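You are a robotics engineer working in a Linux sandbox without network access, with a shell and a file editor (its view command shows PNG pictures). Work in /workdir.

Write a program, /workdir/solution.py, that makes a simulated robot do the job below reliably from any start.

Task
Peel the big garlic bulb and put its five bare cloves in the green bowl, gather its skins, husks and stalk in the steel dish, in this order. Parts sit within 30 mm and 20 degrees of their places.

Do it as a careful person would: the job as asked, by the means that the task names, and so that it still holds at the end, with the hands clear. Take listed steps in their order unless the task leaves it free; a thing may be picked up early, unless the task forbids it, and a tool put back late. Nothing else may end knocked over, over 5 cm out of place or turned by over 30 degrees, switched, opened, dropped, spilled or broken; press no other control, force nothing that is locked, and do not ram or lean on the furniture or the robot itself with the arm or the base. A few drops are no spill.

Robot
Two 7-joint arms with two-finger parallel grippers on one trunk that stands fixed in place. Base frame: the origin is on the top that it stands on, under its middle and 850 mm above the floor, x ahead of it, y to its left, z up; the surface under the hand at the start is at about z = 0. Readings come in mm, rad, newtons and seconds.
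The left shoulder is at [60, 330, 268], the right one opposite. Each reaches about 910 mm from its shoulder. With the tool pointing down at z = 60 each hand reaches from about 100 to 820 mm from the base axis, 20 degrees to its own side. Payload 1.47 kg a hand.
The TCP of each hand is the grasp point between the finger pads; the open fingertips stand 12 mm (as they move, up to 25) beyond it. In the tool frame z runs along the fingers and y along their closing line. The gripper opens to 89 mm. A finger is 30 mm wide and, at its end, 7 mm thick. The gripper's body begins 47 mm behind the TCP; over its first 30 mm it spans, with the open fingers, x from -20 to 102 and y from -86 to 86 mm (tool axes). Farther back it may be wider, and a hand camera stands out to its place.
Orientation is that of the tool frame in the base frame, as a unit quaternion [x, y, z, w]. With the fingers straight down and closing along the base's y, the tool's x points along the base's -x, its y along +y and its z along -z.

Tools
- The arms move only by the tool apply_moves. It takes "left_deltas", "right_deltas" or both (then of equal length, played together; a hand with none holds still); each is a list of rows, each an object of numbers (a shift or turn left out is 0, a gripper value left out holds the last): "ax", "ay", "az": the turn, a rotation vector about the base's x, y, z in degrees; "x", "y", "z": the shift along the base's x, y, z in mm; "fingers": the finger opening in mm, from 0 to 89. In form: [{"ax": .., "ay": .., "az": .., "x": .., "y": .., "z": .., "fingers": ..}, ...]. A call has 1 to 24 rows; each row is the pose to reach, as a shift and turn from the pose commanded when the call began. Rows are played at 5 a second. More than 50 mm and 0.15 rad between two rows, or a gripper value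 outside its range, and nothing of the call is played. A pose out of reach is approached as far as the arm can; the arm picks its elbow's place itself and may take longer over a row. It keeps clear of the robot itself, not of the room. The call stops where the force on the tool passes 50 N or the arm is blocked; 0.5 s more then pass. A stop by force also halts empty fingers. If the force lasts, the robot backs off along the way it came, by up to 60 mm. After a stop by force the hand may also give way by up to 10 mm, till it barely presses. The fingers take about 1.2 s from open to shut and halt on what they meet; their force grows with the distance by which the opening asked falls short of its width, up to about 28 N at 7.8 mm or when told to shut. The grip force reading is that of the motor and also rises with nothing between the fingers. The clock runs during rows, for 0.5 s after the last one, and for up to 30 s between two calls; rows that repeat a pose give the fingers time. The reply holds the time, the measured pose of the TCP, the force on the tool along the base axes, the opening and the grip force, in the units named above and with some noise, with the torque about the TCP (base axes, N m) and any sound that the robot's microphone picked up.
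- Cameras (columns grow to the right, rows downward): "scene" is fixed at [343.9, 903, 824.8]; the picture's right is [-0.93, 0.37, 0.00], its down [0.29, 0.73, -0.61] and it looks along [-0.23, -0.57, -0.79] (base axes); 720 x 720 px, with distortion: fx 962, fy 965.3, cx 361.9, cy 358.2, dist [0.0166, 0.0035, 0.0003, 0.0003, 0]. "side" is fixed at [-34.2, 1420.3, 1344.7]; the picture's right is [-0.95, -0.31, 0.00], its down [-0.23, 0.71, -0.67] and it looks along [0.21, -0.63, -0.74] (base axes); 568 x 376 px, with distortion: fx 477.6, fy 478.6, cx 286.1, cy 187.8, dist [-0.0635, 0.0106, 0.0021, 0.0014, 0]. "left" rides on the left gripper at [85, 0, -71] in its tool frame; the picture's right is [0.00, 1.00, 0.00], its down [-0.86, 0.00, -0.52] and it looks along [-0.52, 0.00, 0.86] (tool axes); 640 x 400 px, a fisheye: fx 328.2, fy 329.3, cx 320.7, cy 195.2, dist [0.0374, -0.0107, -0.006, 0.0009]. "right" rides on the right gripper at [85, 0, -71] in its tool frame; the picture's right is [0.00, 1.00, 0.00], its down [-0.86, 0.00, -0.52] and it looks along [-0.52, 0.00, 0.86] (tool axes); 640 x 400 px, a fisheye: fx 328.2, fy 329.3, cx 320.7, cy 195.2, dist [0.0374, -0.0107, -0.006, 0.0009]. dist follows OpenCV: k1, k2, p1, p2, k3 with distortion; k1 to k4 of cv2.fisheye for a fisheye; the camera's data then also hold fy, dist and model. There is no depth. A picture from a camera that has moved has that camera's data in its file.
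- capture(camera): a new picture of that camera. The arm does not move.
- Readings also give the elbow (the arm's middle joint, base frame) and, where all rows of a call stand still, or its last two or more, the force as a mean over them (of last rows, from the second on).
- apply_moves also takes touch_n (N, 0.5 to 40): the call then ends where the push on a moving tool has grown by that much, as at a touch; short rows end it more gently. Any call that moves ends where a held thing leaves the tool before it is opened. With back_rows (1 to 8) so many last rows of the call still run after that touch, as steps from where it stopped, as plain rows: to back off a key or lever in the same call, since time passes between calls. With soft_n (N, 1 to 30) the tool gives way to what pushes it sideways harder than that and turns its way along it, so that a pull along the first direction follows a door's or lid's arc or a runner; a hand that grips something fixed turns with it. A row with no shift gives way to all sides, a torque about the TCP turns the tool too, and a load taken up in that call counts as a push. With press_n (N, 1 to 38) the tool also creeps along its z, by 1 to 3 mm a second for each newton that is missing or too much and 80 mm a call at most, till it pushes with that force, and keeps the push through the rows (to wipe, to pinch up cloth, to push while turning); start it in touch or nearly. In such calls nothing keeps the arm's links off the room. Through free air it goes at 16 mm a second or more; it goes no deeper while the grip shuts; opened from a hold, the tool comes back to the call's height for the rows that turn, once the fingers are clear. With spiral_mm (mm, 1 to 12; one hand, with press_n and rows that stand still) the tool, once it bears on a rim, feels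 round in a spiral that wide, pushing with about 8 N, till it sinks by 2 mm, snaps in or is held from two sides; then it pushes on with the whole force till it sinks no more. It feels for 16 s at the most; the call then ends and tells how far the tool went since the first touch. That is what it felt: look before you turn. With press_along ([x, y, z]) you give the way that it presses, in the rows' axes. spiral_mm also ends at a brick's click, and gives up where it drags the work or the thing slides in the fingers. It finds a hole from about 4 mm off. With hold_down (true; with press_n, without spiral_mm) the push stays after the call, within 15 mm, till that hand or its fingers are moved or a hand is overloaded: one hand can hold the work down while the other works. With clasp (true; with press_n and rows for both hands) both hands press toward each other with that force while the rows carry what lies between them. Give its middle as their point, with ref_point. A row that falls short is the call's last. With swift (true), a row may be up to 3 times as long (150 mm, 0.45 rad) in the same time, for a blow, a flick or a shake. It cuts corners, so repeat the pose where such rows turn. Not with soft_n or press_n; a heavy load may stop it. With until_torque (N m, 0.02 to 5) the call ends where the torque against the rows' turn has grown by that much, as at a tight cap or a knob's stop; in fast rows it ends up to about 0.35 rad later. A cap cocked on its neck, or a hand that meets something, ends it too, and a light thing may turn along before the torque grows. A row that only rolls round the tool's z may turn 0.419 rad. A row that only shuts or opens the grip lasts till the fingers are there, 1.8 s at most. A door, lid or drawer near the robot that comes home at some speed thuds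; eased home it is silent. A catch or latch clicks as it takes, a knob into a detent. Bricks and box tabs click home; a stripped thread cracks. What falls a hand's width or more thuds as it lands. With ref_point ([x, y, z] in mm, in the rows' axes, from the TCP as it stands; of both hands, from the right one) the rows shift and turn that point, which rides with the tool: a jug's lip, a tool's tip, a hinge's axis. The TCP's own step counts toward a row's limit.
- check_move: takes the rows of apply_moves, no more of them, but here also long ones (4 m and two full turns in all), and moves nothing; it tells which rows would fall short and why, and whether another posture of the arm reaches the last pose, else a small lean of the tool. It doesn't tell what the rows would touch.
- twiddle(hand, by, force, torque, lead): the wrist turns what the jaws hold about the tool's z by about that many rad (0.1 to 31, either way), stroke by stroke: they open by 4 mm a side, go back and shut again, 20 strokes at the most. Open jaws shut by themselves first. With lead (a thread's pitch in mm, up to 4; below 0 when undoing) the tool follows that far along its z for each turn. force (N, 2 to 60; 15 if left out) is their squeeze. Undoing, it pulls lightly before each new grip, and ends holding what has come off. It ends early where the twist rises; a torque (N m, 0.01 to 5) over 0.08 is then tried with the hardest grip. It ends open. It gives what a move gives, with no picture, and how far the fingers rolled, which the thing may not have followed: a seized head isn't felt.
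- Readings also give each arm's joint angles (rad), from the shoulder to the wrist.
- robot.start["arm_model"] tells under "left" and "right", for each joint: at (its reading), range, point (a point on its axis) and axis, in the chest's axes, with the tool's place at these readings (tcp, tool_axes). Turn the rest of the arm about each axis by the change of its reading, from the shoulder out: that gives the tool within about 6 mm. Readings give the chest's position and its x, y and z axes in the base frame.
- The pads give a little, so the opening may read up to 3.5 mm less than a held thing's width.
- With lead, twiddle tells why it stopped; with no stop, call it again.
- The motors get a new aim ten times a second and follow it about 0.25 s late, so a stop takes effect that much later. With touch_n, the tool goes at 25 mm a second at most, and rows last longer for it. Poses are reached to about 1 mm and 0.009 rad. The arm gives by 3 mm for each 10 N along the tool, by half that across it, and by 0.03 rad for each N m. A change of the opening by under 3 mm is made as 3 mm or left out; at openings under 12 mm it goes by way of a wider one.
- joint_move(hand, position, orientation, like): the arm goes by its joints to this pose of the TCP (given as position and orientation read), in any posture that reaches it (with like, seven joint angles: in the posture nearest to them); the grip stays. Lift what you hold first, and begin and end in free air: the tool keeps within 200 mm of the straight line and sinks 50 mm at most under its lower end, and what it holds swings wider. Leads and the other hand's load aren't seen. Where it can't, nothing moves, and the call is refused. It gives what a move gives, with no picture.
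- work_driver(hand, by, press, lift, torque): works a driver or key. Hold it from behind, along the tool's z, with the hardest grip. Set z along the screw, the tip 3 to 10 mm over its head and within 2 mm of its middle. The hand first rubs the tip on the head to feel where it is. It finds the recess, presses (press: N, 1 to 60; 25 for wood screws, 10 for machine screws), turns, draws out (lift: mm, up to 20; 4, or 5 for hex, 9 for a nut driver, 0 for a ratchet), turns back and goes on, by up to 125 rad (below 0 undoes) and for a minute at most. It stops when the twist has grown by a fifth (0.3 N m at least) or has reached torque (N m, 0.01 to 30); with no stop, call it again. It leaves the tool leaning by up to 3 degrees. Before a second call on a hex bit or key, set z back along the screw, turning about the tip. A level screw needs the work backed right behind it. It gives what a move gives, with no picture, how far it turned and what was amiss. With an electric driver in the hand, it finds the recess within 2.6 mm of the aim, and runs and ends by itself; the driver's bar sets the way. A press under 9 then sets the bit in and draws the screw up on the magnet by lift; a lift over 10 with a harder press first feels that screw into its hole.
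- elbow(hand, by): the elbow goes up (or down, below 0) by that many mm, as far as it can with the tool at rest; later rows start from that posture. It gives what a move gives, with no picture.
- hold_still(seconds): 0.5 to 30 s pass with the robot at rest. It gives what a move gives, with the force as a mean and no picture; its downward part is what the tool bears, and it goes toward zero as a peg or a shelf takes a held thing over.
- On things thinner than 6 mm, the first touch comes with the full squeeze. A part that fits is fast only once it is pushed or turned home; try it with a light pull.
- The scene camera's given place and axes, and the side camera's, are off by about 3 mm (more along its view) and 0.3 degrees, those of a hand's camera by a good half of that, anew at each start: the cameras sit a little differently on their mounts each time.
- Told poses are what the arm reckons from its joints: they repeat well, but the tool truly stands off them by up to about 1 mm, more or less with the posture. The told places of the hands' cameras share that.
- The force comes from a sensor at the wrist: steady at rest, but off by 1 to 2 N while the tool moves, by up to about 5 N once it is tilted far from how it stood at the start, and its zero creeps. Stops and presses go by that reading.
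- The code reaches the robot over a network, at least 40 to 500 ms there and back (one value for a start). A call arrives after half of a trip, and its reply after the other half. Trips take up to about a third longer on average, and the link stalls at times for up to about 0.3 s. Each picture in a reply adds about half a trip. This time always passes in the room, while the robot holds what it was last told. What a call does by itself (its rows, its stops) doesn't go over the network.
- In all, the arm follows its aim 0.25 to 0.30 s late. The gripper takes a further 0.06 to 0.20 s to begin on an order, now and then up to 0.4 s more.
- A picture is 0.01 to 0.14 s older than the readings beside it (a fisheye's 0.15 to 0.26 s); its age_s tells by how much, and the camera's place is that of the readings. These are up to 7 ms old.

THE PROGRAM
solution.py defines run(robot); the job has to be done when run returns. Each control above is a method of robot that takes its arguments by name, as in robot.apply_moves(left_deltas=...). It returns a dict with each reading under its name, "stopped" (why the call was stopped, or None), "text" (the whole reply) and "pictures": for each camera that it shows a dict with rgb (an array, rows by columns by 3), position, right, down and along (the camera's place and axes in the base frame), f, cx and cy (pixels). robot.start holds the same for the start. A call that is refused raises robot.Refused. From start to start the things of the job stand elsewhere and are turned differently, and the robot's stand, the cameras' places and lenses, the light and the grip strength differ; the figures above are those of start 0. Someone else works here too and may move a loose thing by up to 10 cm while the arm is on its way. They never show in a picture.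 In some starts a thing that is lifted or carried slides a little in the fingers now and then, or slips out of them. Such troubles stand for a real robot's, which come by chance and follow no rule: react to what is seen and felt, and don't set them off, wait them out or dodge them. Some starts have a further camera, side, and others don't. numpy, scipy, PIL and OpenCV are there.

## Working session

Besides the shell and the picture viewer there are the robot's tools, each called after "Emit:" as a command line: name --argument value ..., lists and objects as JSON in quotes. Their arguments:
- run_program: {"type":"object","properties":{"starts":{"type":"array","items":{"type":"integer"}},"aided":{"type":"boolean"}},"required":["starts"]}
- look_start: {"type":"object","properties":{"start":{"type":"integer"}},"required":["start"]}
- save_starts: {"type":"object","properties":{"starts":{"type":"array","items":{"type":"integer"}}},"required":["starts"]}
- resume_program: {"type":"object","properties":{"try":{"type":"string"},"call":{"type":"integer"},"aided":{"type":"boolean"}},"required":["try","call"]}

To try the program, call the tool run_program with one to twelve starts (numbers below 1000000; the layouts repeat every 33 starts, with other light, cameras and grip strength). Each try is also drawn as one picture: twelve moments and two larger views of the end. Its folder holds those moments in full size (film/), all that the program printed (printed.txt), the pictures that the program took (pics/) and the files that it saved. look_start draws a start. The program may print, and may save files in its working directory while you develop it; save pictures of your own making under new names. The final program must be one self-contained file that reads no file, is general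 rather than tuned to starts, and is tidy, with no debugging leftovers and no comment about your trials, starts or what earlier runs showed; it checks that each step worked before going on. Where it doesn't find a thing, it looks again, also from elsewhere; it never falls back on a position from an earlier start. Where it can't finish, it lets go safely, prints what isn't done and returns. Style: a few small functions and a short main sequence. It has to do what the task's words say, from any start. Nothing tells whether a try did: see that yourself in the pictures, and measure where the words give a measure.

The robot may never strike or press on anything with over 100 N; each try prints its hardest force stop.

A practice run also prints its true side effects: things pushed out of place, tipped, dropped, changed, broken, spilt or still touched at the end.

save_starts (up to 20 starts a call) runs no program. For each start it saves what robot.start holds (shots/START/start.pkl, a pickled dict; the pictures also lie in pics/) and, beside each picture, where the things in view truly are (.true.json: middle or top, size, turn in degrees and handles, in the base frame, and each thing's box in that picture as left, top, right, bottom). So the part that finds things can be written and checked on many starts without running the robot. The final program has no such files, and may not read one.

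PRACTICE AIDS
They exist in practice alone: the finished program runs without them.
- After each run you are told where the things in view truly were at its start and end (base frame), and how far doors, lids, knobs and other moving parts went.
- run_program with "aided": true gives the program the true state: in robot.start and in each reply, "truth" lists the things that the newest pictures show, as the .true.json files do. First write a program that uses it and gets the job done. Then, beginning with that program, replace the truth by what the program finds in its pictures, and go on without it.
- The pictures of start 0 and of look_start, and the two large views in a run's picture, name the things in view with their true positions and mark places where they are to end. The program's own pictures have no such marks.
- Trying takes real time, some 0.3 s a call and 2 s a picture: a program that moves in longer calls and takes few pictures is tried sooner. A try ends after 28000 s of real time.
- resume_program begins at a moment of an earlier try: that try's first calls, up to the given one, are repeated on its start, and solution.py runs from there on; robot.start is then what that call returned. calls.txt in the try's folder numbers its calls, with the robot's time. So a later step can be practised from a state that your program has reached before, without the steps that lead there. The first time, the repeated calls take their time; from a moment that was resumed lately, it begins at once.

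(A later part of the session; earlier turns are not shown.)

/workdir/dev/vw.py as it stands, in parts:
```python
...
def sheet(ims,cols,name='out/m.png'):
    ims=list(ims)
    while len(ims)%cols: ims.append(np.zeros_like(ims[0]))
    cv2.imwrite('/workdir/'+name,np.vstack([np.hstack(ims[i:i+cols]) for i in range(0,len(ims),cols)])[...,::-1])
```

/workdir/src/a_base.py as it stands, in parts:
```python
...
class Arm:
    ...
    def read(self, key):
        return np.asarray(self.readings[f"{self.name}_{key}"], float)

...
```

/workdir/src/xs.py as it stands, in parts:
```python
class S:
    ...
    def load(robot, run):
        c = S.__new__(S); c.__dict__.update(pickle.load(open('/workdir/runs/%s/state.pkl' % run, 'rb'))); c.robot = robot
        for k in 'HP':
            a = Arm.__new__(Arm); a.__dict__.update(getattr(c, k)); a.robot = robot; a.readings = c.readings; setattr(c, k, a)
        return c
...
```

```bash
cd /workdir; cat src/xs.py src/xq.py src/j2.py
```

```text
class S:
    """aided set-up: bulb picked and at the work pose"""
    def __init__(S_, robot, depth=103):
        c = S_; c.robot = robot; readings = c.readings = dict(robot.start); L, R = Arm(robot, 'left', readings), Arm(robot, 'right', readings)
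        T = {t['name']: t for t in robot.start['truth']}
        for a in sorted((L, R), key=lambda a: a.side * a.aim[1, 3]):
            a.travel(downward([370, 270 * a.side, 330], 0) @ turn(12 * Y))
        if not all(k in T for k in ('big garlic stalk', 'bowl', 'steel dish')):
            for a in (L, R): a.look(); T.update({t['name']: t for t in DEV['truth']})
        G = c.G = np.array(T['big garlic stalk']['centre'], float) * (1, 1, 0); B = c.B = np.array(T['bowl']['centre'], float); D = c.D = np.array(T['steel dish']['centre'], float)
        H, P = c.H, c.P = min(((L, R), (R, L)), key=lambda r: max(r[0].distance(G), r[1].distance(B) + 150)); s = c.s = H.side
        P.travel(downward([260, 510 * P.side, 300], 0))
        H.travel(downward(G + Z * 175, H.bearing(G) - 30))
        H.line(pose(G + Z * depth, H.aim[:3, :3]), step=15, rest=1, fingers=30); H.grip(0)
        c.hold = np.linalg.inv(H.measured()) @ pose(G) @ turn(T['big garlic stalk']['yaw'] * Z)
        H.shift(Z * 90, step=20)
        y = c.y = max(range(-100, 101, 20), key=lambda y: min(np.hypot(*(B[:2] - (350, y))) - 76, np.hypot(*(D[:2] - (350, y))) - 120, 90) - 0.1 * abs(y))
        c.lean = turn(-30 * s * X); c.n = c.lean[:3, 2]; c.u = -s * c.lean[:3, 1]; c.W = np.array([350, y, 112.]); H.travel(c.work()); log('holder', H.name, y)
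    def work(c): return pose(c.W + c.n * (c.hold[2, 3] - 26), (c.lean @ downward([0, 0, 0], 0))[:3, :3])
    def bulb(c): return c.H.measured() @ c.hold
    def present(c, angle):
        H = c.H; d = H.aim[:3, :3].T @ (c.bulb()[:3, :3] @ heading(angle)); H.roll(wrap(azimuth(H.aim[:3, :3].T @ c.u) - azimuth(d)))
    def force(c): return (c.P.read('contact_force') - c.H.read('contact_force')) / 2
    def rel(c, names=('skin', 'husk', 'clove')):
        out = ''
        for k in names:
            o = []
            for t in truth(k):
                d = carry(np.linalg.inv(c.bulb()), t['centre'])
                if t['centre'][2] > 70: o.append('%d' % (azimuth(d) % 360) if np.hypot(*d[:2]) < 26 and 15 < d[2] < 45 else 'H')
            out += ' %s:%s' % (k[0], ','.join(sorted(o)))
        return out
    def save(c):
        d = dict(c.__dict__); d.pop('robot'); rb = c.H.robot; c.H.robot = c.P.robot = None
        pickle.dump({k: (dict(v.__dict__) if isinstance(v, Arm) else v) for k, v in d.items()}, open('state.pkl', 'wb')); c.H.robot = c.P.robot = rb
    @staticmethod
    def load(robot, run):
        c = S.__new__(S); c.__dict__.update(pickle.load(open('/workdir/runs/%s/state.pkl' % run, 'rb'))); c.robot = robot
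        for k in 'HP':
            a = Arm.__new__(Arm); a.__dict__.update(getattr(c, k)); a.robot = robot; a.readings = c.readings; setattr(c, k, a)
        return c
    def aim(c, kind, angle, geo=None):
        c.geo, c.opening = ((25.5, 49, 25, 19), 29) if kind == 'skin' else ((11, 58, 15, 9), 15)
        if geo: c.geo = geo
        c.present(angle); c.Tb = c.bulb() @ turn(angle * Z); c.goal = c.Tb @ tab_pose(0, *c.geo); c.out, c.v = c.Tb[:3, 0], c.Tb[:3, 1]
        c.tip = carry(c.Tb, [c.geo[0] + 3, 0, c.geo[1] + 2])
        c.P.travel(c.goal @ pose(-45 * Z)); c.P.grip(c.opening); c.P.line(c.goal, step=8, rest=2); c.zero = c.force(); heard(); c.t = '%s%d' % (kind[0], angle)
    def F(c): return c.Tb[:3, :3].T @ (c.force() - c.zero)
    def f(c): return ' [%.1f %.1f %.1f]%s' % (*c.F(), heard())
    def at(c, d=(0, 0, 0), r=(0, 0, 0)): return pose(c.Tb[:3, :3] @ d) @ turn(c.Tb[:3, :3] @ r, c.tip) @ c.goal
    def drop(c, i):
        c.P.shift(c.out * 45, step=10); c.t += heard(); c.P.look(); log(c.t, c.rel())
        c.P.travel(downward([420, c.y - c.s * (130 + 25 * i), 110], c.P.bearing(c.W))); c.P.grip(40); heard()
    def precise(c, N=6):
        """mean places of the pieces about the stalk, in the bulb's frame"""
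        rng = np.random.default_rng(1); acc = {}; home = c.H.aim; back = c.P.aim; c.P.line(c.goal @ pose(-45 * Z), step=10)
        for k in range(N):
            c.H.line(pose(rng.uniform(-3, 3, 3)) @ home @ turn(Z * (-40 + 80 * k / (N - 1)))); c.P.look(); R = c.bulb()[:3, :3]
            st = np.array(truth('stalk')[0]['centre'])
            for kind in ('skin', 'husk', 'clove'):
                for t in truth(kind):
                    d = R.T @ (t['centre'] - st) + Z * 52
                    if np.hypot(*d[:2]) < 35 and 10 < d[2] < 55:
                        a = int(round((azimuth(d) - 18) / 72) % 5 * 72 + 18) if kind != 'skin' else int(round(azimuth(d) / 180) % 2 * 180)
                        acc.setdefault((kind[0], a), []).append(carry(turn(-a * Z), d))
        c.H.line(home, rest=1); c.P.line(back, step=8, rest=2)
        log('      ', ' '.join('%s%d(%.1f %.1f %.1f)%d' % (*k, *np.mean(v, 0), len(v)) for k, v in sorted(acc.items()) if len(v) > 1), heard())
    def refit(c):
        """bulb pose from the truth, dithered by rolls"""
        pts = []
        for a in (60, 150, 240, 330):
            c.present(a); c.H.look(); pts.append(carry(np.linalg.inv(c.bulb()), truth('stalk')[0]['centre']) if truth('stalk') else [0, 0, 52])
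        e = np.mean(pts, 0) - Z * 52; c.hold = c.hold @ pose(e); log('refit', e, np.std(pts, 0))
    def seat(c):
        for dn in (-3, -6, -8.5, -11):
            c.P.line(c.at((0, 0, dn)), rest=1); s = DEV['snd']; c.t += ' D' + c.f()
            if 'snap' in s and c.F()[2] > 5: break
        c.P.line(c.at((0, 0, -1.5)), rest=1); c.t += ' b' + heard()
def strip(c):
    H, P, n, s, y, G, B, D = c.H, c.P, c.n, c.s, c.y, c.G, c.B, c.D
    c.refit()
    for i, (kind, angle) in enumerate([('skin', 0), ('skin', 180)] + [('husk', 18 + 72 * k) for k in (2, 1, 0, 4, 3)]):
        geo = (25.5, 49, 25, 19) if kind == 'skin' else (11.3, 59, 0, 9)
        if i == 2: c.refit()
        c.aim(kind, angle, geo); free = False
        for k in range(12):
            dv = (0, 1.2, -1.2, 1.8, -1.8)[k % 5]; here = c.at((0, dv, 0))
            if k: P.line(here, rest=1)
            c.zero = c.force(); g = P.grip(0); z = DEV['snd']; c.t += ' | g%.1f' % g + c.f()
            if g < 3: break
            if k % 4 == 0 or 'pop' in z:
                P.shift(c.out * 1.7, rest=2); z += DEV['snd']; c.t += ' O' + c.f()
                if c.F()[0] > -0.5:
                    P.shift(c.out * 2, rest=2); z += DEV['snd']; c.t += ' O' + c.f()
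                    if c.F()[0] > -0.8: free = True; break
                P.line(here); z += DEV['snd']; c.t += ' B' + heard()
                if z.count('pop') > z.count('snap') or k % 8 == 4:
                    for dn in (-2.5, -4.5) if kind == 'skin' else (-3, -6, -8.5, -11):
                        P.line(c.at((0, 0, dn)), rest=1); z = DEV['snd']; c.t += ' D' + c.f()
                        if 'snap' in z and (kind == 'skin' or c.F()[2] > 5): break
                    P.line(c.at((0, 0, -1.5)), rest=1); c.t += ' b' + heard()
            P.grip(c.opening); c.t += ' o' + heard()
        if not free: log(c.t, 'FAILED'); return False
        P.shift(c.out * 45, step=15); c.t += heard(); log(c.t if k > 2 else '%s%d ok %d' % (kind, angle, k))
        P.travel(downward([430, c.y - c.s * (150 + 20 * i), 90], c.P.bearing(c.W))); c.P.grip(40); heard()
    P.travel(downward([260, 510 * P.side, 300], 0)); c.present(0)
    up = pose(c.W * (1, 1, 0) - 8 * Z) @ turn(wrap(H.bearing(c.W) - azimuth(np.linalg.inv(c.hold)[:3, 0])) * Z) @ np.linalg.inv(c.hold)
    H.travel(pose(Z * 80) @ up); H.line(pose(Z * 6) @ up); H.line(pose(-Z * 5) @ up, step=2, touch_n=2); log('touch', H.measured()[2, 3] - up[2, 3])
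    Tb = c.bulb(); H.grip(17); H.line(pose(-Z * 21) @ up, step=8, rest=1); H.grip(0); c.hold = np.linalg.inv(H.measured()) @ Tb; c.hold[1, 3] = 0
    H.shift(Z * 110, step=20); H.travel(c.work()); c.refit(); c.save(); log('hold', c.hold[:3, 3])
    return True
def run(robot):
    c = S(robot); H, P, n, s, y, G, B, D = c.H, c.P, c.n, c.s, c.y, c.G, c.B, c.D
    left = {('skin', 0), ('skin', 180)} | {(k, 18 + 72 * i) for k in ('husk', 'clove') for i in range(5)}
    def both(tag, *arms):
        DEV['tag'] = tag; DEV['extra'] = dict(hold=c.hold, left=sorted(left), holder=H.name)
        for a in arms or (H, P): a.look()
    def calibrate(goal, tag):
        for a, r in ((90, -60), (180, 60), (270, 0), (0, 0)):
            c.present(a + 20); P.line(goal @ pose(-45 * Z) @ turn(r * Z)); both(tag)
    c.refit()
    spots = [np.array([x, y_, 0.]) for x in (400, 330) for y_ in -s * np.arange(-250, 360, 70)[::-1]]
    spots = 3 * [p for p in spots if np.hypot(*(p - B)[:2]) > 140 and np.hypot(*(p - D)[:2]) > 170 and np.hypot(*(p - G)[:2]) > 110 and np.hypot(*(p - c.W)[:2]) > 70]
    for i, (kind, angle) in enumerate([('skin', 0), ('skin', 180)] + [('husk', 18 + 72 * k) for k in (2, 1, 0, 4, 3)]):
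        geo, opening = ((25.5, 49, 25, 19), 29) if kind == 'skin' else ((11.3, 59, 0, 9), 15)
        c.present(angle); goal = c.bulb() @ tab_pose(angle, *geo); P.travel(goal @ pose(-45 * Z)); P.grip(opening)
        if i in (0, 2): calibrate(goal, 'cal' + kind); c.present(angle)
        both(kind); c.aim(kind, angle, geo); free = False
        for k in range(12):
            dv = (0, 1.2, -1.2, 1.8, -1.8)[k % 5]; here = c.at((0, dv, 0))
            if k: P.line(here, rest=1)
            c.zero = c.force(); g = P.grip(0); z = DEV['snd']; c.t += ' | g%.1f' % g + c.f()
            if g < 3: break
            if k % 4 == 0 or 'pop' in z:
                P.shift(c.out * 1.7, rest=2); z += DEV['snd']; c.t += ' O' + c.f()
                if c.F()[0] > -0.8:
                    P.shift(c.out * 2, rest=2); z += DEV['snd']; c.t += ' O' + c.f()
                    if c.F()[0] > -0.8: free = True; break
                P.line(here); z += DEV['snd']; c.t += ' B' + heard()
                if z.count('pop') > z.count('snap') or k % 8 == 4:
                    for dn in (-2.5, -4.5) if kind == 'skin' else (-3, -6, -8.5, -11):
                        P.line(c.at((0, 0, dn)), rest=1); z = DEV['snd']; c.t += ' D' + c.f()
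                        if 'snap' in z and (kind == 'skin' or c.F()[2] > 5): break
                    P.line(c.at((0, 0, -1.5)), rest=1); c.t += ' b' + heard()
            P.grip(c.opening); c.t += ' o' + heard()
        if not free: log(c.t, 'FAILED'); return
        left.discard((kind, angle)); P.shift(c.out * 45, step=15); c.t += heard(); both('after'); log(c.t, c.rel())
        spot = spots.pop(0); held = np.linalg.inv(c.goal) @ c.Tb
        away = s * (spot[1] - y) > -260; keep = H.aim
        if away: H.travel(pose([-50, 420 * s - y, 110]) @ H.aim)
        lay = downward(spot, P.bearing(spot)) @ turn(geo[2] * Y)
        lay = pose(spot - carry(lay @ held, [0, 0, 35]) * (1, 1, 0)) @ lay
        P.travel(pose(Z * 130) @ lay); P.line(pose(Z * 62) @ lay); P.line(pose(Z * 26) @ lay, step=4, touch_n=1.5); z = P.aim[2, 3]
        P.grip(opening + 8); P.shift(Z * 110); both('laid', P)
        log('    laid', spot, 'z', z, heard(), [(t['centre'], t['tilt']) for t in truth(kind) if np.linalg.norm(t['centre'] - spot) < 50])
        if away: P.travel(downward([340, -s * 220, 200], 0)); H.travel(keep)
    P.travel(downward([260, 510 * P.side, 300], 0)); c.present(0)
    up = pose(c.W * (1, 1, 0) - 8 * Z) @ turn(wrap(H.bearing(c.W) - azimuth(np.linalg.inv(c.hold)[:3, 0])) * Z) @ np.linalg.inv(c.hold)
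    H.travel(pose(Z * 80) @ up); H.line(pose(Z * 6) @ up); H.line(pose(-Z * 5) @ up, step=2, touch_n=2); log('touch', H.measured()[2, 3] - up[2, 3])
    Tb = c.bulb(); H.grip(17); H.line(pose(-Z * 21) @ up, step=8, rest=1); H.grip(0); c.hold = np.linalg.inv(H.measured()) @ Tb; c.hold[1, 3] = 0
    H.shift(Z * 110, step=20); H.travel(c.work()); c.refit(); c.save()
    for i, angle in enumerate([18 + 72 * k for k in range(5)]):
        c.present(angle + 45); Tb = c.bulb() @ turn(angle * Z); goal = Tb @ clove_pose(0); out = Tb[:3, 0]
        if goal[0, 0] < 0: goal = goal @ turn(180 * Z)
        P.travel(goal @ pose(-45 * Z)); P.grip(30); both('clove')
        t = 'clove%d' % angle; P.line(goal, step=8, rest=2); zero = c.force(); t += ' g%.1f%s%s' % (P.grip(0), heard(), np.round(Tb[:3, :3].T @ (c.force() - zero), 1))
        for k in range(7):
            P.shift(out * 0.3 + n * 2.5); F = c.force() - zero; z = heard(); t += ' %.1f%s' % (F @ n, z)
            if z: break
        left.discard(('clove', angle)); P.shift(out * 40 + n * 2, step=10); t += ' g%.1f%s' % (P.gap(), heard()); both('after'); t += c.rel(('clove',))
        P.shift(Z * 30)
        P.travel(downward(B * (1, 1, 0) + Z * 190, P.bearing(B))); both('bowl', P); B = np.array(truth('bowl')[0]['centre'], float)
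        P.line(downward(B * (1, 1, 0) + Z * 62, P.bearing(B)), step=25); log(t, 'g', P.gap(), P.read('joint angles')); P.grip(32); P.shift(Z * 130)
    both('end', P); H.travel(pose([-50, 420 * s - y, 110]) @ H.aim)
    for y_ in (-200, 0, 200): P.travel(downward([380, y_ - 60 * s, 200], 0) @ turn(12 * Y)); both('end', P)
    log('end', c.readings['clock'])
```

```bash
cd /workdir; cat src/x7.py src/k1.py dev/f1.py dev/vw.py dev/s1.py dev/g1.py; cat out/tab.txt
```

```text
def run(robot):
    c = S(robot); H, P, n, s, y = c.H, c.P, c.n, c.s, c.y
    if not strip(c): return
    th = 52; c.lean = turn(-th * s * X); n = c.n = c.lean[:3, 2]; c.u = -s * c.lean[:3, 1]; back = s * Y
    c.W = np.array([400, y - 60 * s, 112.]); H.travel(c.work()); P.travel(downward([400, y - 260 * s, 230], 0) @ turn(-25 * s * X))
    for i, angle in enumerate([18 + 72 * k for k in range(5)]):
        c.present(angle + 180); site = np.array([400, y + s * (-60 + 40 * i), 0]); phi = (25, 25, 10, 35, 25)[i]
        low = carry(c.bulb() @ turn(angle * Z), [24, 0, 19.5]); H.shift(site + Z * 8 - low, step=15, rest=1)
        H.shift(-Z * 14, step=2, touch_n=1.5); H.shift(0 * Z, rest=2); t = 'clove%d phi%d touch %.1f' % (angle, phi, carry(c.bulb() @ turn(angle * Z), [24, 0, 19.5])[2])
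        d = -Z * np.cos(np.radians(phi)) - back * np.sin(np.radians(phi))
        for k in range(8):
            H.shift(d * 1.3, rest=1); z = heard(); F = H.read('contact_force'); t += ' [%.1f %.1f]%s' % (F @ back, F[2], z)
            if 'pop' in z or F[2] > 20: break
        H.shift(c.u * 25 + n * 3, step=4); t += heard(); H.shift(Z * 70); P.look()
        log(t, c.rel(('clove',)), [(np.round(q['centre'] - site).tolist(), q.get('tilt')) for q in truth('clove') if q['centre'][2] < 40], [q.get('tilt') for q in truth('stalk')])
        c.refit(); log('   ', heard())
def run(robot):
    readings = dict(robot.start); L, R = Arm(robot, 'left', readings), Arm(robot, 'right', readings); T = {t['name']: t for t in robot.start['truth']}
    def look(a, tag):
        DEV['tag'] = tag; a.look(); T.update({t['name']: t for t in DEV['truth']})
    for a in sorted((L, R), key=lambda a: -a.side * a.aim[1, 3]):
        a.travel(downward([350, 400 * a.side, 330], 0) @ turn(5 * Y))
    for a in (L, R):
        look(a, 'survey'); a.shift(-Y * a.side * 270, rest=1); look(a, 'survey'); a.travel(downward([260, 510 * a.side, 300], 0))
    G = np.array(T['big garlic stalk']['centre'], float) * (1, 1, 0); B = np.array(T['bowl']['centre'], float); D = np.array(T['steel dish']['centre'], float)
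    H, P = sorted((L, R), key=lambda a: a.distance(G)); s = H.side
    H.travel(downward(G + Z * 160, H.bearing(G) + 40)); look(H, 'close'); H.roll(80); look(H, 'close')
    G2 = np.array(T['big garlic stalk']['centre'], float) * (1, 1, 0); log('moved', G2 - G, H.measured()[:3, 3] - H.aim[:3, 3], H.read('joint angles')); G = G2
    H.line(pose(G + Z * 103, H.aim[:3, :3]), step=15, rest=1, fingers=30); log('gap', H.grip(0))
    hold = np.linalg.inv(H.measured()) @ pose(G) @ turn(T['big garlic stalk']['yaw'] * Z); H.shift(Z * 90, step=20)
    y = max(range(-100, 101, 20), key=lambda y: min(np.hypot(*(B[:2] - (350, y))) - 76, np.hypot(*(D[:2] - (350, y))) - 120, 90) - 0.1 * abs(y))
    lean = turn(-30 * s * X); W = np.array([350, y, 112.]); work = pose(W) @ lean @ downward(77 * Z, 0); H.travel(work)
    eye = pose(W) @ lean @ pose(-26 * Z) @ tab_pose(-90 * s, 25.5, 49, 25, 19) @ pose(-45 * Z); P.travel(eye)
    DEV['extra'] = dict(hold=hold, left=[('skin', 0), ('skin', 180)] + [(k, 18 + 72 * i) for k in ('husk', 'clove') for i in range(5)], holder=H.name)
    for i, (a, r) in enumerate(((-135, -60), (-45, 0), (45, 60), (135, 0))):
        H.roll(turn_vector(np.linalg.inv(H.aim) @ work @ turn(a * Z))[2]); P.line(eye @ turn(r * Z), rest=1); look(P, 'calskin')
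        if i % 2: look(H, 'calskin')
        log(np.linalg.norm(H.measured()[:3, 3] - H.aim[:3, 3]), np.linalg.norm(P.measured()[:3, 3] - P.aim[:3, 3]), np.linalg.inv(H.measured() @ hold)[:3] @ np.r_[T['big garlic stalk']['centre'], 1])
exec(open('/workdir/dev/vw.py').read())
exec(open('/workdir/src/b_bulb.py').read()); exec(open('/workdir/src/c_fit.py').read())
import time
def getset(run,tag):
    ds=[d for d in map(loadv,sorted(glob.glob('runs/%s/v/*.pkl'%run))) if d['tag']==tag]; return ds
def solve(ds,pieces=None,dh=np.eye(4)):
    e=ds[0]['extra']; H=e['holder']; hold=e['hold']@dh
    for d in ds: d['view'].own=d['arm']==H
    shots=[(d['view'],d[H]) for d in ds]
    pts,lab=bulb_points([('stalk',0)]+[p for p in (pieces or e['left']) if p[0]!='clove' or ('husk',p[1]) not in e['left']])
    def place(u,shot):
        v,hand=shot; cam=u[6:9] if v.own else u[9:12]
        return pose(-cam@v.axes+(0 if v.own else u[12:15]))@hand@hold@pose(u[:3])@turn(u[3:6],87*Z)
    u,q=fit_outlines(shots,pts,place,np.array([2,2,2,3,3,6]+[2.5]*6+[.7]*3,float))
    return u,q,shots,pts,place
def overlay(shot,pts,T,half=42,px=336):
    v=shot[0]; P=carry(T,pts); n,o=outline(v,P); k=~behind_fingers(v,shot[1],P[n]) if shot[1] is not None else np.ones(len(n),bool); n,o=n[k],o[k]
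    pix=v.project(P[n])+0.6*o; c=v.project(carry(T,[0,0,40])); f=px/2/half*np.linalg.norm(carry(T,[0,0,40])-v.origin)/329
    im=cv2.warpAffine(v.rgb,np.array([[f,0,px/2-f*c[0]],[0,f,px/2-f*c[1]]]),(px,px),flags=cv2.INTER_CUBIC); im=cv2.convertScaleAbs(im,alpha=1.4)
    for p in (pix-c)*f+px/2: cv2.circle(im,(int(round(p[0])),int(round(p[1]))),0,(0,255,0),-1)
    return im
if __name__=='__main__':
    ims=[]
    for s in (1,9,14,24):
        for tag in ('calskin','calhusk'):
            t=time.time(); u,q,shots,pts,place=solve(getset('074_start%d'%s,tag)); print(s,tag,np.round(u,1).tolist(),round(q,2),len(pts),round(time.time()-t,1))
            if (s,tag) in ((9,'calskin'),(14,'calhusk'),(24,'calskin')): ims+=[overlay(shots[k],pts,place(u,shots[k])) for k in (0,1,5,7)]
    sheet(ims,4)
import sys,pickle,glob,numpy as np,cv2
exec(open('/workdir/src/a_base.py').read())
def loadv(f):
    d=pickle.load(open(f,'rb')); d['view']=View(d['pic']); r=d['read']
    for h in('left','right'): d[h]=pose(r[h+'_position'],Rotation.from_quat(r[h+'_orientation']).as_matrix())
    return d
def zoom(v,p,half=40,px=400):
    z=unit(p-v.origin); x=unit(np.cross(v.axes[1],z)); y=np.cross(z,x); g=np.linspace(-half,half,px)
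    P=p+g[None,:,None]*x+g[:,None,None]*y
    return cv2.remap(v.rgb,v.project(P).astype(np.float32),None,cv2.INTER_CUBIC)
def sheet(ims,cols,name='out/m.png'):
    ims=list(ims)
    while len(ims)%cols: ims.append(np.zeros_like(ims[0]))
    cv2.imwrite('/workdir/'+name,np.vstack([np.hstack(ims[i:i+cols]) for i in range(0,len(ims),cols)])[...,::-1])
exec(open('/workdir/dev/vw.py').read()); DEV={}
exec(open('/workdir/src/d_find.py').read()); import re
ims=[]
for l in open('out/tab.txt').readlines()[:33]:
    v=[float(x) for x in re.findall(r'-?\d+\.\d*',l)[:9]]; G,B,D=(np.array([v[3*i],v[3*i+1],0]) for i in range(3)); Dp=pose(D)@turn(v[8]*Z)
    bases=[np.array([60,330,0]),np.array([60,-330,0])]; dist=lambda p,q:np.linalg.norm(p-q,axis=-1)
    H,P=sorted(bases,key=lambda b:dist(b,G)); near=lambda c:min(bases,key=lambda b:dist(b,c))
    C=np.array([[x,y,0.] for y in range(-500,501,10) for x in range(410,150,-10)])
    free=np.minimum.reduce([dist(C,B)-76-22,dish_distance(carry(np.linalg.inv(Dp),C))-22,dist(C,G)-72]); laid=[]; o=[]
    for r,layer,cont in [(33,P,D)]*2+[(24,P,D)]*5+[(22,H,B)]*5+[(40,H,D)]:
        ok=np.all([(dist(C,b)>270) for b in bases]+[dist(C,layer)<690,dist(C,near(cont))<690],0)
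        room=np.minimum.reduce([free]+[dist(C,p)-q for p,q in laid])-r
        i=np.argmax(np.where(ok,np.minimum(room,18),-99)); laid.append((C[i],r)); o.append(int(room[i]))
    print(l[:2],min(o),end=' | ')
    if int(l[:2]) in (6,19,23,30,21,3):
        im=np.zeros((300,600,3),np.uint8); q=lambda p:(int(300-p[1]/2),int(280-p[0]/2))
        cv2.circle(im,q(B),38,(0,200,0),1); cv2.circle(im,q(G),32,(200,120,0),1); cv2.polylines(im,[np.array([q(carry(Dp,[a*100,b*85,0])) for a,b in((1,1),(1,-1),(-1,-1),(-1,1))])],True,(200,200,200))
        for b in bases: cv2.circle(im,q(b),30,(255,255,255),-1 if b is H else 1)
        for k,(p,r) in enumerate(laid): cv2.circle(im,q(p),r//2,(255,255,255) if k<2 or k==12 else (220,100,200) if k<7 else (230,230,100),-1)
        ims.append(im)
sheet(ims,2)
exec(open('/workdir/dev/vw.py').read()); DEV={}
exec(open('/workdir/src/d_find.py').read()); import time
ims=[]
for run in sorted(glob.glob('runs/080_*')):
    ds=[loadv(f) for f in sorted(glob.glob(run+'/v/*.pkl'))[:4]]; vs=[d['view'] for d in ds]; T={t['name']:t for d in ds for t in d['truth']}; o=run[-2:]
    for fn,name in ((find_bowl,'bowl'),(find_bulb,'big garlic stalk'),(find_dish,'steel dish')):
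        t=time.time(); p=fn(vs); tr=T[name]
        o+=' | %s %.2f %s'%(name[:4],DEV['score'],None if p is None else np.round(p[:2,3]-tr['centre'][:2]).tolist())
        if name=='steel dish' and p is not None: o+=' %d %.1fs'%(wrap(azimuth(p[:3,0])-tr['yaw'],180),time.time()-t)
    print(o)
    if len(ims)<3: ims.append(np.uint8(np.clip(np.exp(plan(vs,60,lambda l:l))*1.3,0,255)))
print(T['steel dish'],T['bowl']); sheet([cv2.resize(i,None,fx=1.3,fy=1.3) for i in ims[:2]],1)
0 G ([183.0, 266.0], -82.0) B ([256.0, 72.0], -173.0) D ([185.0, 521.0], -138.0) L [451. 485. 273.] R [455.  84. 282.] [344. 903. 825.] 4 [] [0.0, 1.0, 0.0, 0.0] [0.0, 1.0, -0.001, 0.0]
1 G ([202.0, -166.0], -101.0) B ([272.0, -340.0], -83.0) D ([206.0, 88.0], -23.0) L [462. -11. 335.] R [ 371. -523.  317.] [ 342. -918.  651.] 4 [] [0.0, 1.0, 0.0, 0.0] [0.0, 1.0, 0.0, 0.001]
2 G ([144.0, -60.0], 57.0) B ([65.0, 171.0], -107.0) D ([239.0, -269.0], 11.0) L [491.  -1. 350.] R [ 665. -330.  216.] [678. 601. 782.] 4 [] [0.0, 1.0, 0.0, 0.0] [0.0, 1.0, 0.0, 0.001]
3 G ([198.0, -204.0], -78.0) B ([384.0, -285.0], 54.0) D ([191.0, 60.0], -42.0) L [386. -65. 320.] R [ 436. -484.  364.] [ 415. -912. 1151.] 4 [] [0.0, 1.0, -0.001, 0.0] [0.0, 1.0, 0.0, 0.0]
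4 G ([233.0, 13.0], 73.0) B ([265.0, 214.0], -145.0) D ([251.0, -204.0], 128.0) L [450. 199. 314.] R [ 374. -120.  361.] [ 609. -494.  760.] 4 [] [0.001, 1.0, 0.0, 0.0] [0.0, 1.0, 0.0, 0.0]
5 G ([179.0, -113.0], -91.0) B ([394.0, -206.0], -1.0) D ([238.0, 82.0], -112.0) L [462. -29. 346.] R [ 396. -460.  371.] [ 325. -734.  811.] 4 [] [0.0, 1.0, 0.0, 0.0] [0.0, 1.0, 0.0, 0.0]
6 G ([189.0, -136.0], -83.0) B ([447.0, -222.0], 137.0) D ([199.0, 77.0], 130.0) L [463.  29. 308.] R [ 424. -441.  266.] [305. 558. 766.] 4 [] [0.001, 1.0, -0.001, 0.001] [-0.001, 1.0, 0.0, -0.001]
7 G ([157.0, -27.0], -76.0) B ([285.0, -271.0], 165.0) D ([250.0, 228.0], 49.0) L [382.  84. 289.] R [ 413. -209.  284.] [154. 747. 689.] 4 [] [0.0, 1.0, 0.0, -0.001] [0.0, 1.0, 0.0, 0.0]
8 G ([200.0, 184.0], -95.0) B ([209.0, -46.0], 132.0) D ([241.0, 502.0], -116.0) L [412. 450. 272.] R [386.  62. 346.] [271. 949. 727.] 4 [] [0.0, 1.0, 0.0, 0.0] [0.0, 1.0, -0.001, 0.0]
9 G ([229.0, -11.0], -78.0) B ([217.0, -211.0], -115.0) D ([254.0, 211.0], 60.0) L [372. 123. 316.] R [ 404. -226.  275.] [-208. -415.  784.] 4 [] [0.0, 1.0, 0.0, 0.0] [0.002, 1.0, 0.002, -0.001]
10 G ([218.0, -219.0], -121.0) B ([230.0, -452.0], 130.0) D ([217.0, 84.0], -79.0) L [386. -68. 306.] R [ 348. -538.  368.] [-785. -393.  931.] 4 [] [-0.001, 1.0, -0.001, 0.001] [0.0, 1.0, 0.002, 0.0]
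11 G ([226.0, -128.0], -117.0) B ([252.0, -407.0], -21.0) D ([213.0, 92.0], -99.0) L [384. -76. 349.] R [ 365. -472.  360.] [303. 474. 812.] 4 [] [0.0, 1.0, 0.0, 0.0] [0.0, 1.0, 0.001, -0.001]
12 G ([204.0, -103.0], -86.0) B ([253.0, -304.0], -46.0) D ([186.0, 115.0], -58.0) L [462.  25. 313.] R [ 437. -481.  301.] [515. 596. 636.] 4 [] [0.001, 1.0, 0.0, 0.001] [-0.001, 1.0, -0.001, 0.001]
13 G ([137.0, -7.0], -98.0) B ([247.0, -265.0], 140.0) D ([244.0, 222.0], -118.0) L [370. 128. 356.] R [ 357. -160.  369.] [-310. -378.  894.] 4 [] [0.0, 1.0, -0.001, 0.0] [0.0, 1.0, 0.0, -0.001]
14 G ([166.0, 224.0], -90.0) B ([166.0, 16.0], -131.0) D ([247.0, 441.0], -159.0) L [430. 475. 264.] R [461.  31. 311.] [-854.  193.  786.] 4 [] [0.0, 1.0, 0.001, 0.0] [0.0, 1.0, 0.001, 0.0]
15 G ([169.0, -16.0], -73.0) B ([274.0, -206.0], -96.0) D ([234.0, 200.0], -108.0) L [432. 166. 295.] R [ 399. -234.  336.] [ -64. -465.  835.] 4 [] [0.001, 1.0, 0.0, 0.0] [0.0, 1.0, 0.0, 0.0]
16 G ([173.0, 197.0], 57.0) B ([227.0, 394.0], 20.0) D ([191.0, -39.0], -96.0) L [414. 490. 262.] R [502.  13. 320.] [198. 826. 761.] 4 [] [-0.001, 1.0, 0.0, 0.001] [0.0, 1.0, 0.0, 0.001]
17 G ([231.0, 306.0], -91.0) B ([110.0, 150.0], 3.0) D ([236.0, 513.0], -27.0) L [186. 710. 280.] R [463.   1. 345.] [ 341. -235.  902.] 4 [] [0.0, 1.0, 0.0, 0.0] [0.001, 1.0, 0.001, 0.001]
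18 G ([171.0, -32.0], -79.0) B ([431.0, -194.0], -60.0) D ([262.0, 194.0], -30.0) L [423. 188. 313.] R [ 362. -150.  315.] [242. 748. 726.] 4 [] [0.0, 1.0, 0.0, 0.0] [0.0, 1.0, 0.0, 0.0]
19 G ([222.0, 313.0], -96.0) B ([341.0, 126.0], -14.0) D ([118.0, 529.0], -118.0) L [186. 710. 304.] R [388.  47. 361.] [ 576. 1276.  857.] 4 [] [0.001, 1.0, -0.001, -0.001] [0.0, 1.0, 0.0, 0.0]
20 G ([207.0, -98.0], -101.0) B ([345.0, -323.0], 84.0) D ([201.0, 113.0], -137.0) L [463.   9. 302.] R [ 459. -415.  323.] [451. 647. 622.] 4 [] [0.001, 1.0, 0.0, 0.0] [0.0, 1.0, 0.001, -0.001]
21 G ([265.0, 31.0], 103.0) B ([268.0, 209.0], -93.0) D ([260.0, -183.0], 97.0) L [462. 193. 298.] R [ 372. -121.  336.] [ 677. -529.  595.] 4 [] [-0.001, 1.0, 0.0, 0.0] [0.0, 1.0, 0.0, 0.0]
22 G ([226.0, 191.0], -119.0) B ([191.0, -39.0], -167.0) D ([272.0, 490.0], -128.0) L [406. 501. 336.] R [384.  76. 350.] [-768.  322.  996.] 4 [] [0.0, 1.0, 0.0, 0.0] [0.0, 1.0, 0.0, -0.001]
23 G ([233.0, 271.0], -66.0) B ([345.0, 100.0], 95.0) D ([112.0, 534.0], -54.0) L [366. 499. 371.] R [463.  19. 271.] [537. 951. 727.] 4 [] [0.0, 1.0, 0.0, 0.0] [0.0, 1.0, 0.0, 0.0]
24 G ([230.0, 105.0], 88.0) B ([296.0, 290.0], -18.0) D ([228.0, -170.0], 156.0) L [421. 317. 270.] R [463.   3. 344.] [ 875. -346.  600.] 4 [] [0.0, 1.0, -0.001, 0.0] [0.0, 1.0, 0.0, 0.0]
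25 G ([235.0, -333.0], 56.0) B ([196.0, -142.0], 159.0) D ([243.0, -562.0], 157.0) L [388. -55. 340.] R [  69. -730.  294.] [ 321. -869.  897.] 4 [] [0.0, 1.0, 0.0, 0.0] [-0.001, 1.0, 0.001, 0.0]
26 G ([221.0, 191.0], -108.0) B ([207.0, -108.0], -146.0) D ([253.0, 428.0], -132.0) L [415. 488. 270.] R [391.  29. 300.] [ 445. -540.  755.] 4 [] [0.0, 1.0, -0.001, -0.001] [0.0, 1.0, 0.0, 0.0]
27 G ([181.0, -89.0], -118.0) B ([248.0, -284.0], 73.0) D ([250.0, 140.0], 118.0) L [462.  29. 322.] R [ 355. -298.  327.] [581. 466. 714.] 4 [] [0.0, 1.0, 0.0, 0.001] [0.002, 1.0, 0.001, 0.001]
28 G ([215.0, -109.0], -93.0) B ([418.0, -215.0], 68.0) D ([188.0, 121.0], -82.0) L [389.  42. 301.] R [ 354. -298.  335.] [-246. -482.  760.] 4 [] [0.0, 1.0, 0.0, 0.0] [0.004, 1.0, 0.002, 0.001]
29 G ([200.0, -116.0], -100.0) B ([266.0, -314.0], -107.0) D ([168.0, 89.0], -86.0) L [454. -92. 266.] R [ 437. -468.  295.] [ 288. -771.  807.] 4 [] [0.0, 1.0, 0.0, 0.0] [0.0, 1.0, 0.0, 0.0]
30 G ([209.0, -94.0], 84.0) B ([194.0, 133.0], 101.0) D ([302.0, -310.0], -111.0) L [462. -18. 262.] R [ 461. -459.  287.] [469. 585. 674.] 4 [] [0.0, 1.0, 0.0, 0.0] [-0.001, 1.0, 0.0, 0.0]
31 G ([228.0, 268.0], -121.0) B ([223.0, 0.0], -45.0) D ([141.0, 585.0], 46.0) L [378. 517. 299.] R [385.  71. 313.] [ 97. 940. 865.] 4 [] [0.0, 1.0, 0.0, 0.0] [0.001, 1.0, 0.001, 0.0]
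32 G ([242.0, -121.0], 92.0) B ([193.0, 137.0], 87.0) D ([268.0, -313.0], 102.0) L [463. -11. 325.] R [ 469. -441.  310.] [684. 825. 880.] 4 [] [0.0, 1.0, 0.0, 0.0] [-0.002, 1.0, 0.0, 0.0]
33 G ([182.0, 266.0], -82.0) B ([256.0, 72.0], -173.0) D ([185.0, 521.0], -138.0) L [420. 516. 292.] R [511.  16. 268.] [ 274. 1057.  649.] 4 [] [0.0, 1.0, 0.0, 0.0] [-0.001, 1.0, -0.001, 0.001]
34 G ([202.0, -166.0], -101.0) B ([272.0, -340.0], -83.0) D ([206.0, 88.0], -23.0) L [387. -61. 295.] R [ 408. -437.  262.] [ 232. -736.  772.] 4 [] [0.0, 1.0, 0.0, 0.0] [0.0, 1.0, 0.0, 0.0]
35 G ([144.0, -60.0], 57.0) B ([65.0, 171.0], -107.0) D ([239.0, -269.0], 11.0) L [462. -23. 317.] R [ 665. -330.  216.] [ 492. -590.  975.] 4 [] [0.0, 1.0, 0.0, 0.0] [0.001, 1.0, 0.0, 0.0]
66 G ([183.0, 266.0], -82.0) B ([256.0, 72.0], -173.0) D ([186.0, 521.0], -138.0) L [384. 514. 361.] R [385.  70. 327.] [122. 958. 745.] 4 [] [0.0, 1.0, 0.0, 0.001] [0.001, 1.0, 0.0, 0.0]
67 G ([202.0, -166.0], -101.0) B ([272.0, -340.0], -83.0) D ([206.0, 88.0], -23.0) L [318. -49. 368.] R [ 375. -519.  363.] [569. 481. 729.] 4 [] [-0.001, 1.0, 0.0, 0.0] [0.001, 1.0, 0.001, 0.001]
```

View /workdir/start0/pics/000_scene.png

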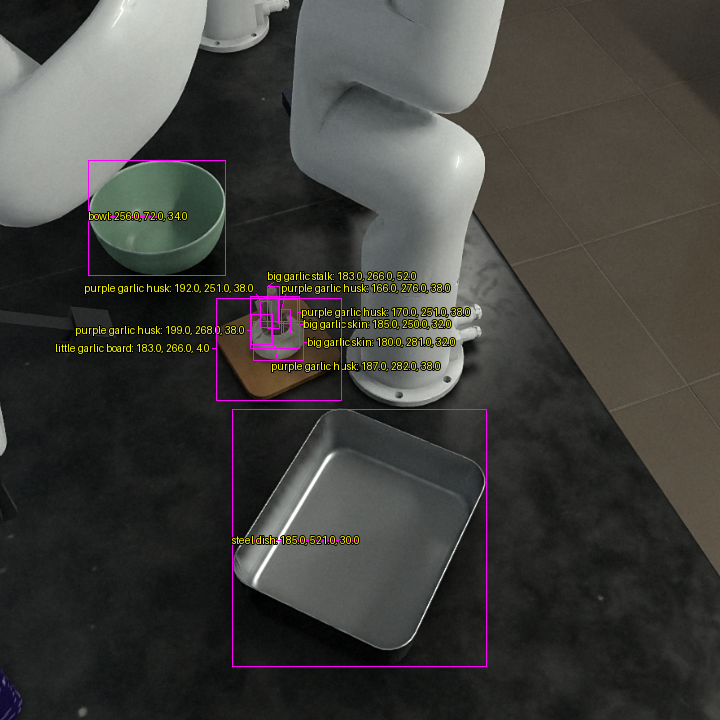

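```bash
cd /workdir; cat > dev/h0.py <<'E'
exec(open('/workdir/dev/vw.py').read())
for s in (1,9,14,24):
    fs=sorted(glob.glob('runs/074_start%d/v/*.pkl'%s)); print(s,[ (f[-7:-4],pickle.load(open(f,'rb'))['tag']) for f in fs if pickle.load(open(f,'rb'))['tag'] in('laid','end','bowl')])
ims=[]
for s in (1,9,14,24):
    ds=[d for d in map(loadv,sorted(glob.glob('runs/074_start%d/v/*.pkl'%s))) if d['tag'] in('laid','end')]
    ims+=[ds[4]['view'].rgb,ds[-2]['view'].rgb]
sheet(ims,2)
print(ds[-2]['truth'])
E
python3 dev/h0.py
```

```text
1 [('017', 'laid'), ('022', 'laid'), ('035', 'laid'), ('040', 'laid'), ('045', 'laid'), ('050', 'laid'), ('055', 'laid'), ('056', 'laid'), ('057', 'laid'), ('058', 'laid'), ('059', 'laid'), ('064', 'bowl'), ('069', 'bowl'), ('074', 'bowl'), ('079', 'bowl'), ('084', 'bowl'), ('085', 'end'), ('086', 'end'), ('087', 'end'), ('088', 'end')]
9 [('017', 'laid'), ('022', 'laid'), ('035', 'laid'), ('040', 'laid'), ('045', 'laid'), ('050', 'laid'), ('055', 'laid'), ('056', 'laid'), ('057', 'laid'), ('058', 'laid'), ('059', 'laid'), ('064', 'bowl'), ('069', 'bowl'), ('074', 'bowl'), ('079', 'bowl'), ('084', 'bowl'), ('085', 'end'), ('086', 'end'), ('087', 'end'), ('088', 'end')]
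14 [('017', 'laid'), ('022', 'laid'), ('035', 'laid'), ('040', 'laid'), ('045', 'laid'), ('050', 'laid'), ('055', 'laid'), ('056', 'laid'), ('057', 'laid'), ('058', 'laid'), ('059', 'laid'), ('064', 'bowl'), ('069', 'bowl'), ('074', 'bowl'), ('079', 'bowl'), ('084', 'bowl'), ('085', 'end'), ('086', 'end'), ('087', 'end'), ('088', 'end')]
24 [('017', 'laid'), ('022', 'laid'), ('035', 'laid'), ('040', 'laid'), ('045', 'laid'), ('050', 'laid'), ('055', 'laid'), ('056', 'laid'), ('057', 'laid'), ('058', 'laid'), ('059', 'laid'), ('064', 'bowl'), ('069', 'bowl'), ('074', 'bowl'), ('079', 'bowl'), ('084', 'bowl'), ('085', 'end'), ('086', 'end'), ('087', 'end'), ('088', 'end')]
[{'name': 'bowl', 'centre': [296.0, 290.0, 34.0], 'size': [152.0, 150.0, 68.0], 'yaw': -18.0, 'tilt': 0, 'foot_top_z': [0.0, 68.0]}, {'name': 'big garlic clove', 'centre': [288.0, -415.0, 228.0], 'size': [22.0, 25.0, 26.0], 'yaw': 102.0, 'tilt': 20, 'foot_top_z': [211.0, 245.0]}, {'name': 'big garlic clove', 'centre': [279.0, -429.0, 226.0], 'size': [26.0, 21.0, 26.0], 'yaw': 89.0, 'tilt': 20, 'foot_top_z': [208.0, 243.0]}, {'name': 'big garlic clove', 'centre': [384.0, -49.0, 4.0], 'size': [22.0, 23.0, 26.0], 'yaw': 4.0, 'tilt': 146, 'foot_top_z': [-15.0, 23.0]}, {'name': 'big garlic clove', 'centre': [308.0, -418.0, 223.0], 'size': [22.0, 23.0, 26.0], 'yaw': 125.0, 'tilt': 20, 'foot_top_z': [207.0, 239.0]}, {'name': 'steel dish', 'centre': [228.0, -170.0, 30.0], 'size': [200.0, 170.0, 60.0], 'yaw': 156.0, 'tilt': 0, 'foot_top_z': [0.0, 60.0]}, {'name': 'purple garlic husk', 'centre': [400.0, -248.0, 11.0], 'size': [22.0, 29.0, 52.0], 'yaw': -137.0, 'tilt': 85, 'foot_top_z': [-7.0, 28.0]}, {'name': 'purple garlic husk', 'centre': [398.0, -179.0, 10.0], 'size': [30.0, 20.0, 52.0], 'yaw': -149.0, 'tilt':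 85, 'foot_top_z': [-2.0, 23.0]}, {'name': 'purple garlic husk', 'centre': [397.0, -110.0, 11.0], 'size': [22.0, 29.0, 52.0], 'yaw': -160.0, 'tilt': 85, 'foot_top_z': [-7.0, 28.0]}, {'name': 'purple garlic husk', 'centre': [403.0, 96.0, 32.0], 'size': [25.0, 25.0, 52.0], 'yaw': 71.0, 'tilt': 68, 'foot_top_z': [6.0, 58.0]}, {'name': 'purple garlic husk', 'centre': [406.0, 167.0, 32.0], 'size': [25.0, 25.0, 52.0], 'yaw': 46.0, 'tilt': 68, 'foot_top_z': [6.0, 58.0]}, {'name': 'big garlic skin', 'centre': [404.0, 168.0, 15.0], 'size': [31.0, 58.0, 44.0], 'yaw': 152.0, 'tilt': 90, 'foot_top_z': [0.0, 31.0]}, {'name': 'big garlic skin', 'centre': [403.0, 98.0, 15.0], 'size': [31.0, 58.0, 44.0], 'yaw': -34.0, 'tilt': 90, 'foot_top_z': [0.0, 31.0]}, {'name': 'big garlic stalk', 'centre': [298.0, -436.0, 246.0], 'size': [18.0, 18.0, 88.0], 'yaw': 86.0, 'tilt': 20, 'foot_top_z': [200.0, 291.0]}, {'name': 'little garlic board', 'centre': [230.0, 105.0, 4.0], 'size': [110.0, 110.0, 8.0], 'yaw': 88.0, 'tilt': 0, 'foot_top_z': [0.0, 8.0]}, {'name': 'garlic skin', 'centre': [128.0, -654.0, 16.0], 'size': [16.0, 20.0, 27.0], 'yaw': 64.0, 'tilt': 0, 'foot_top_z': [2.0, 29.0]}]
```

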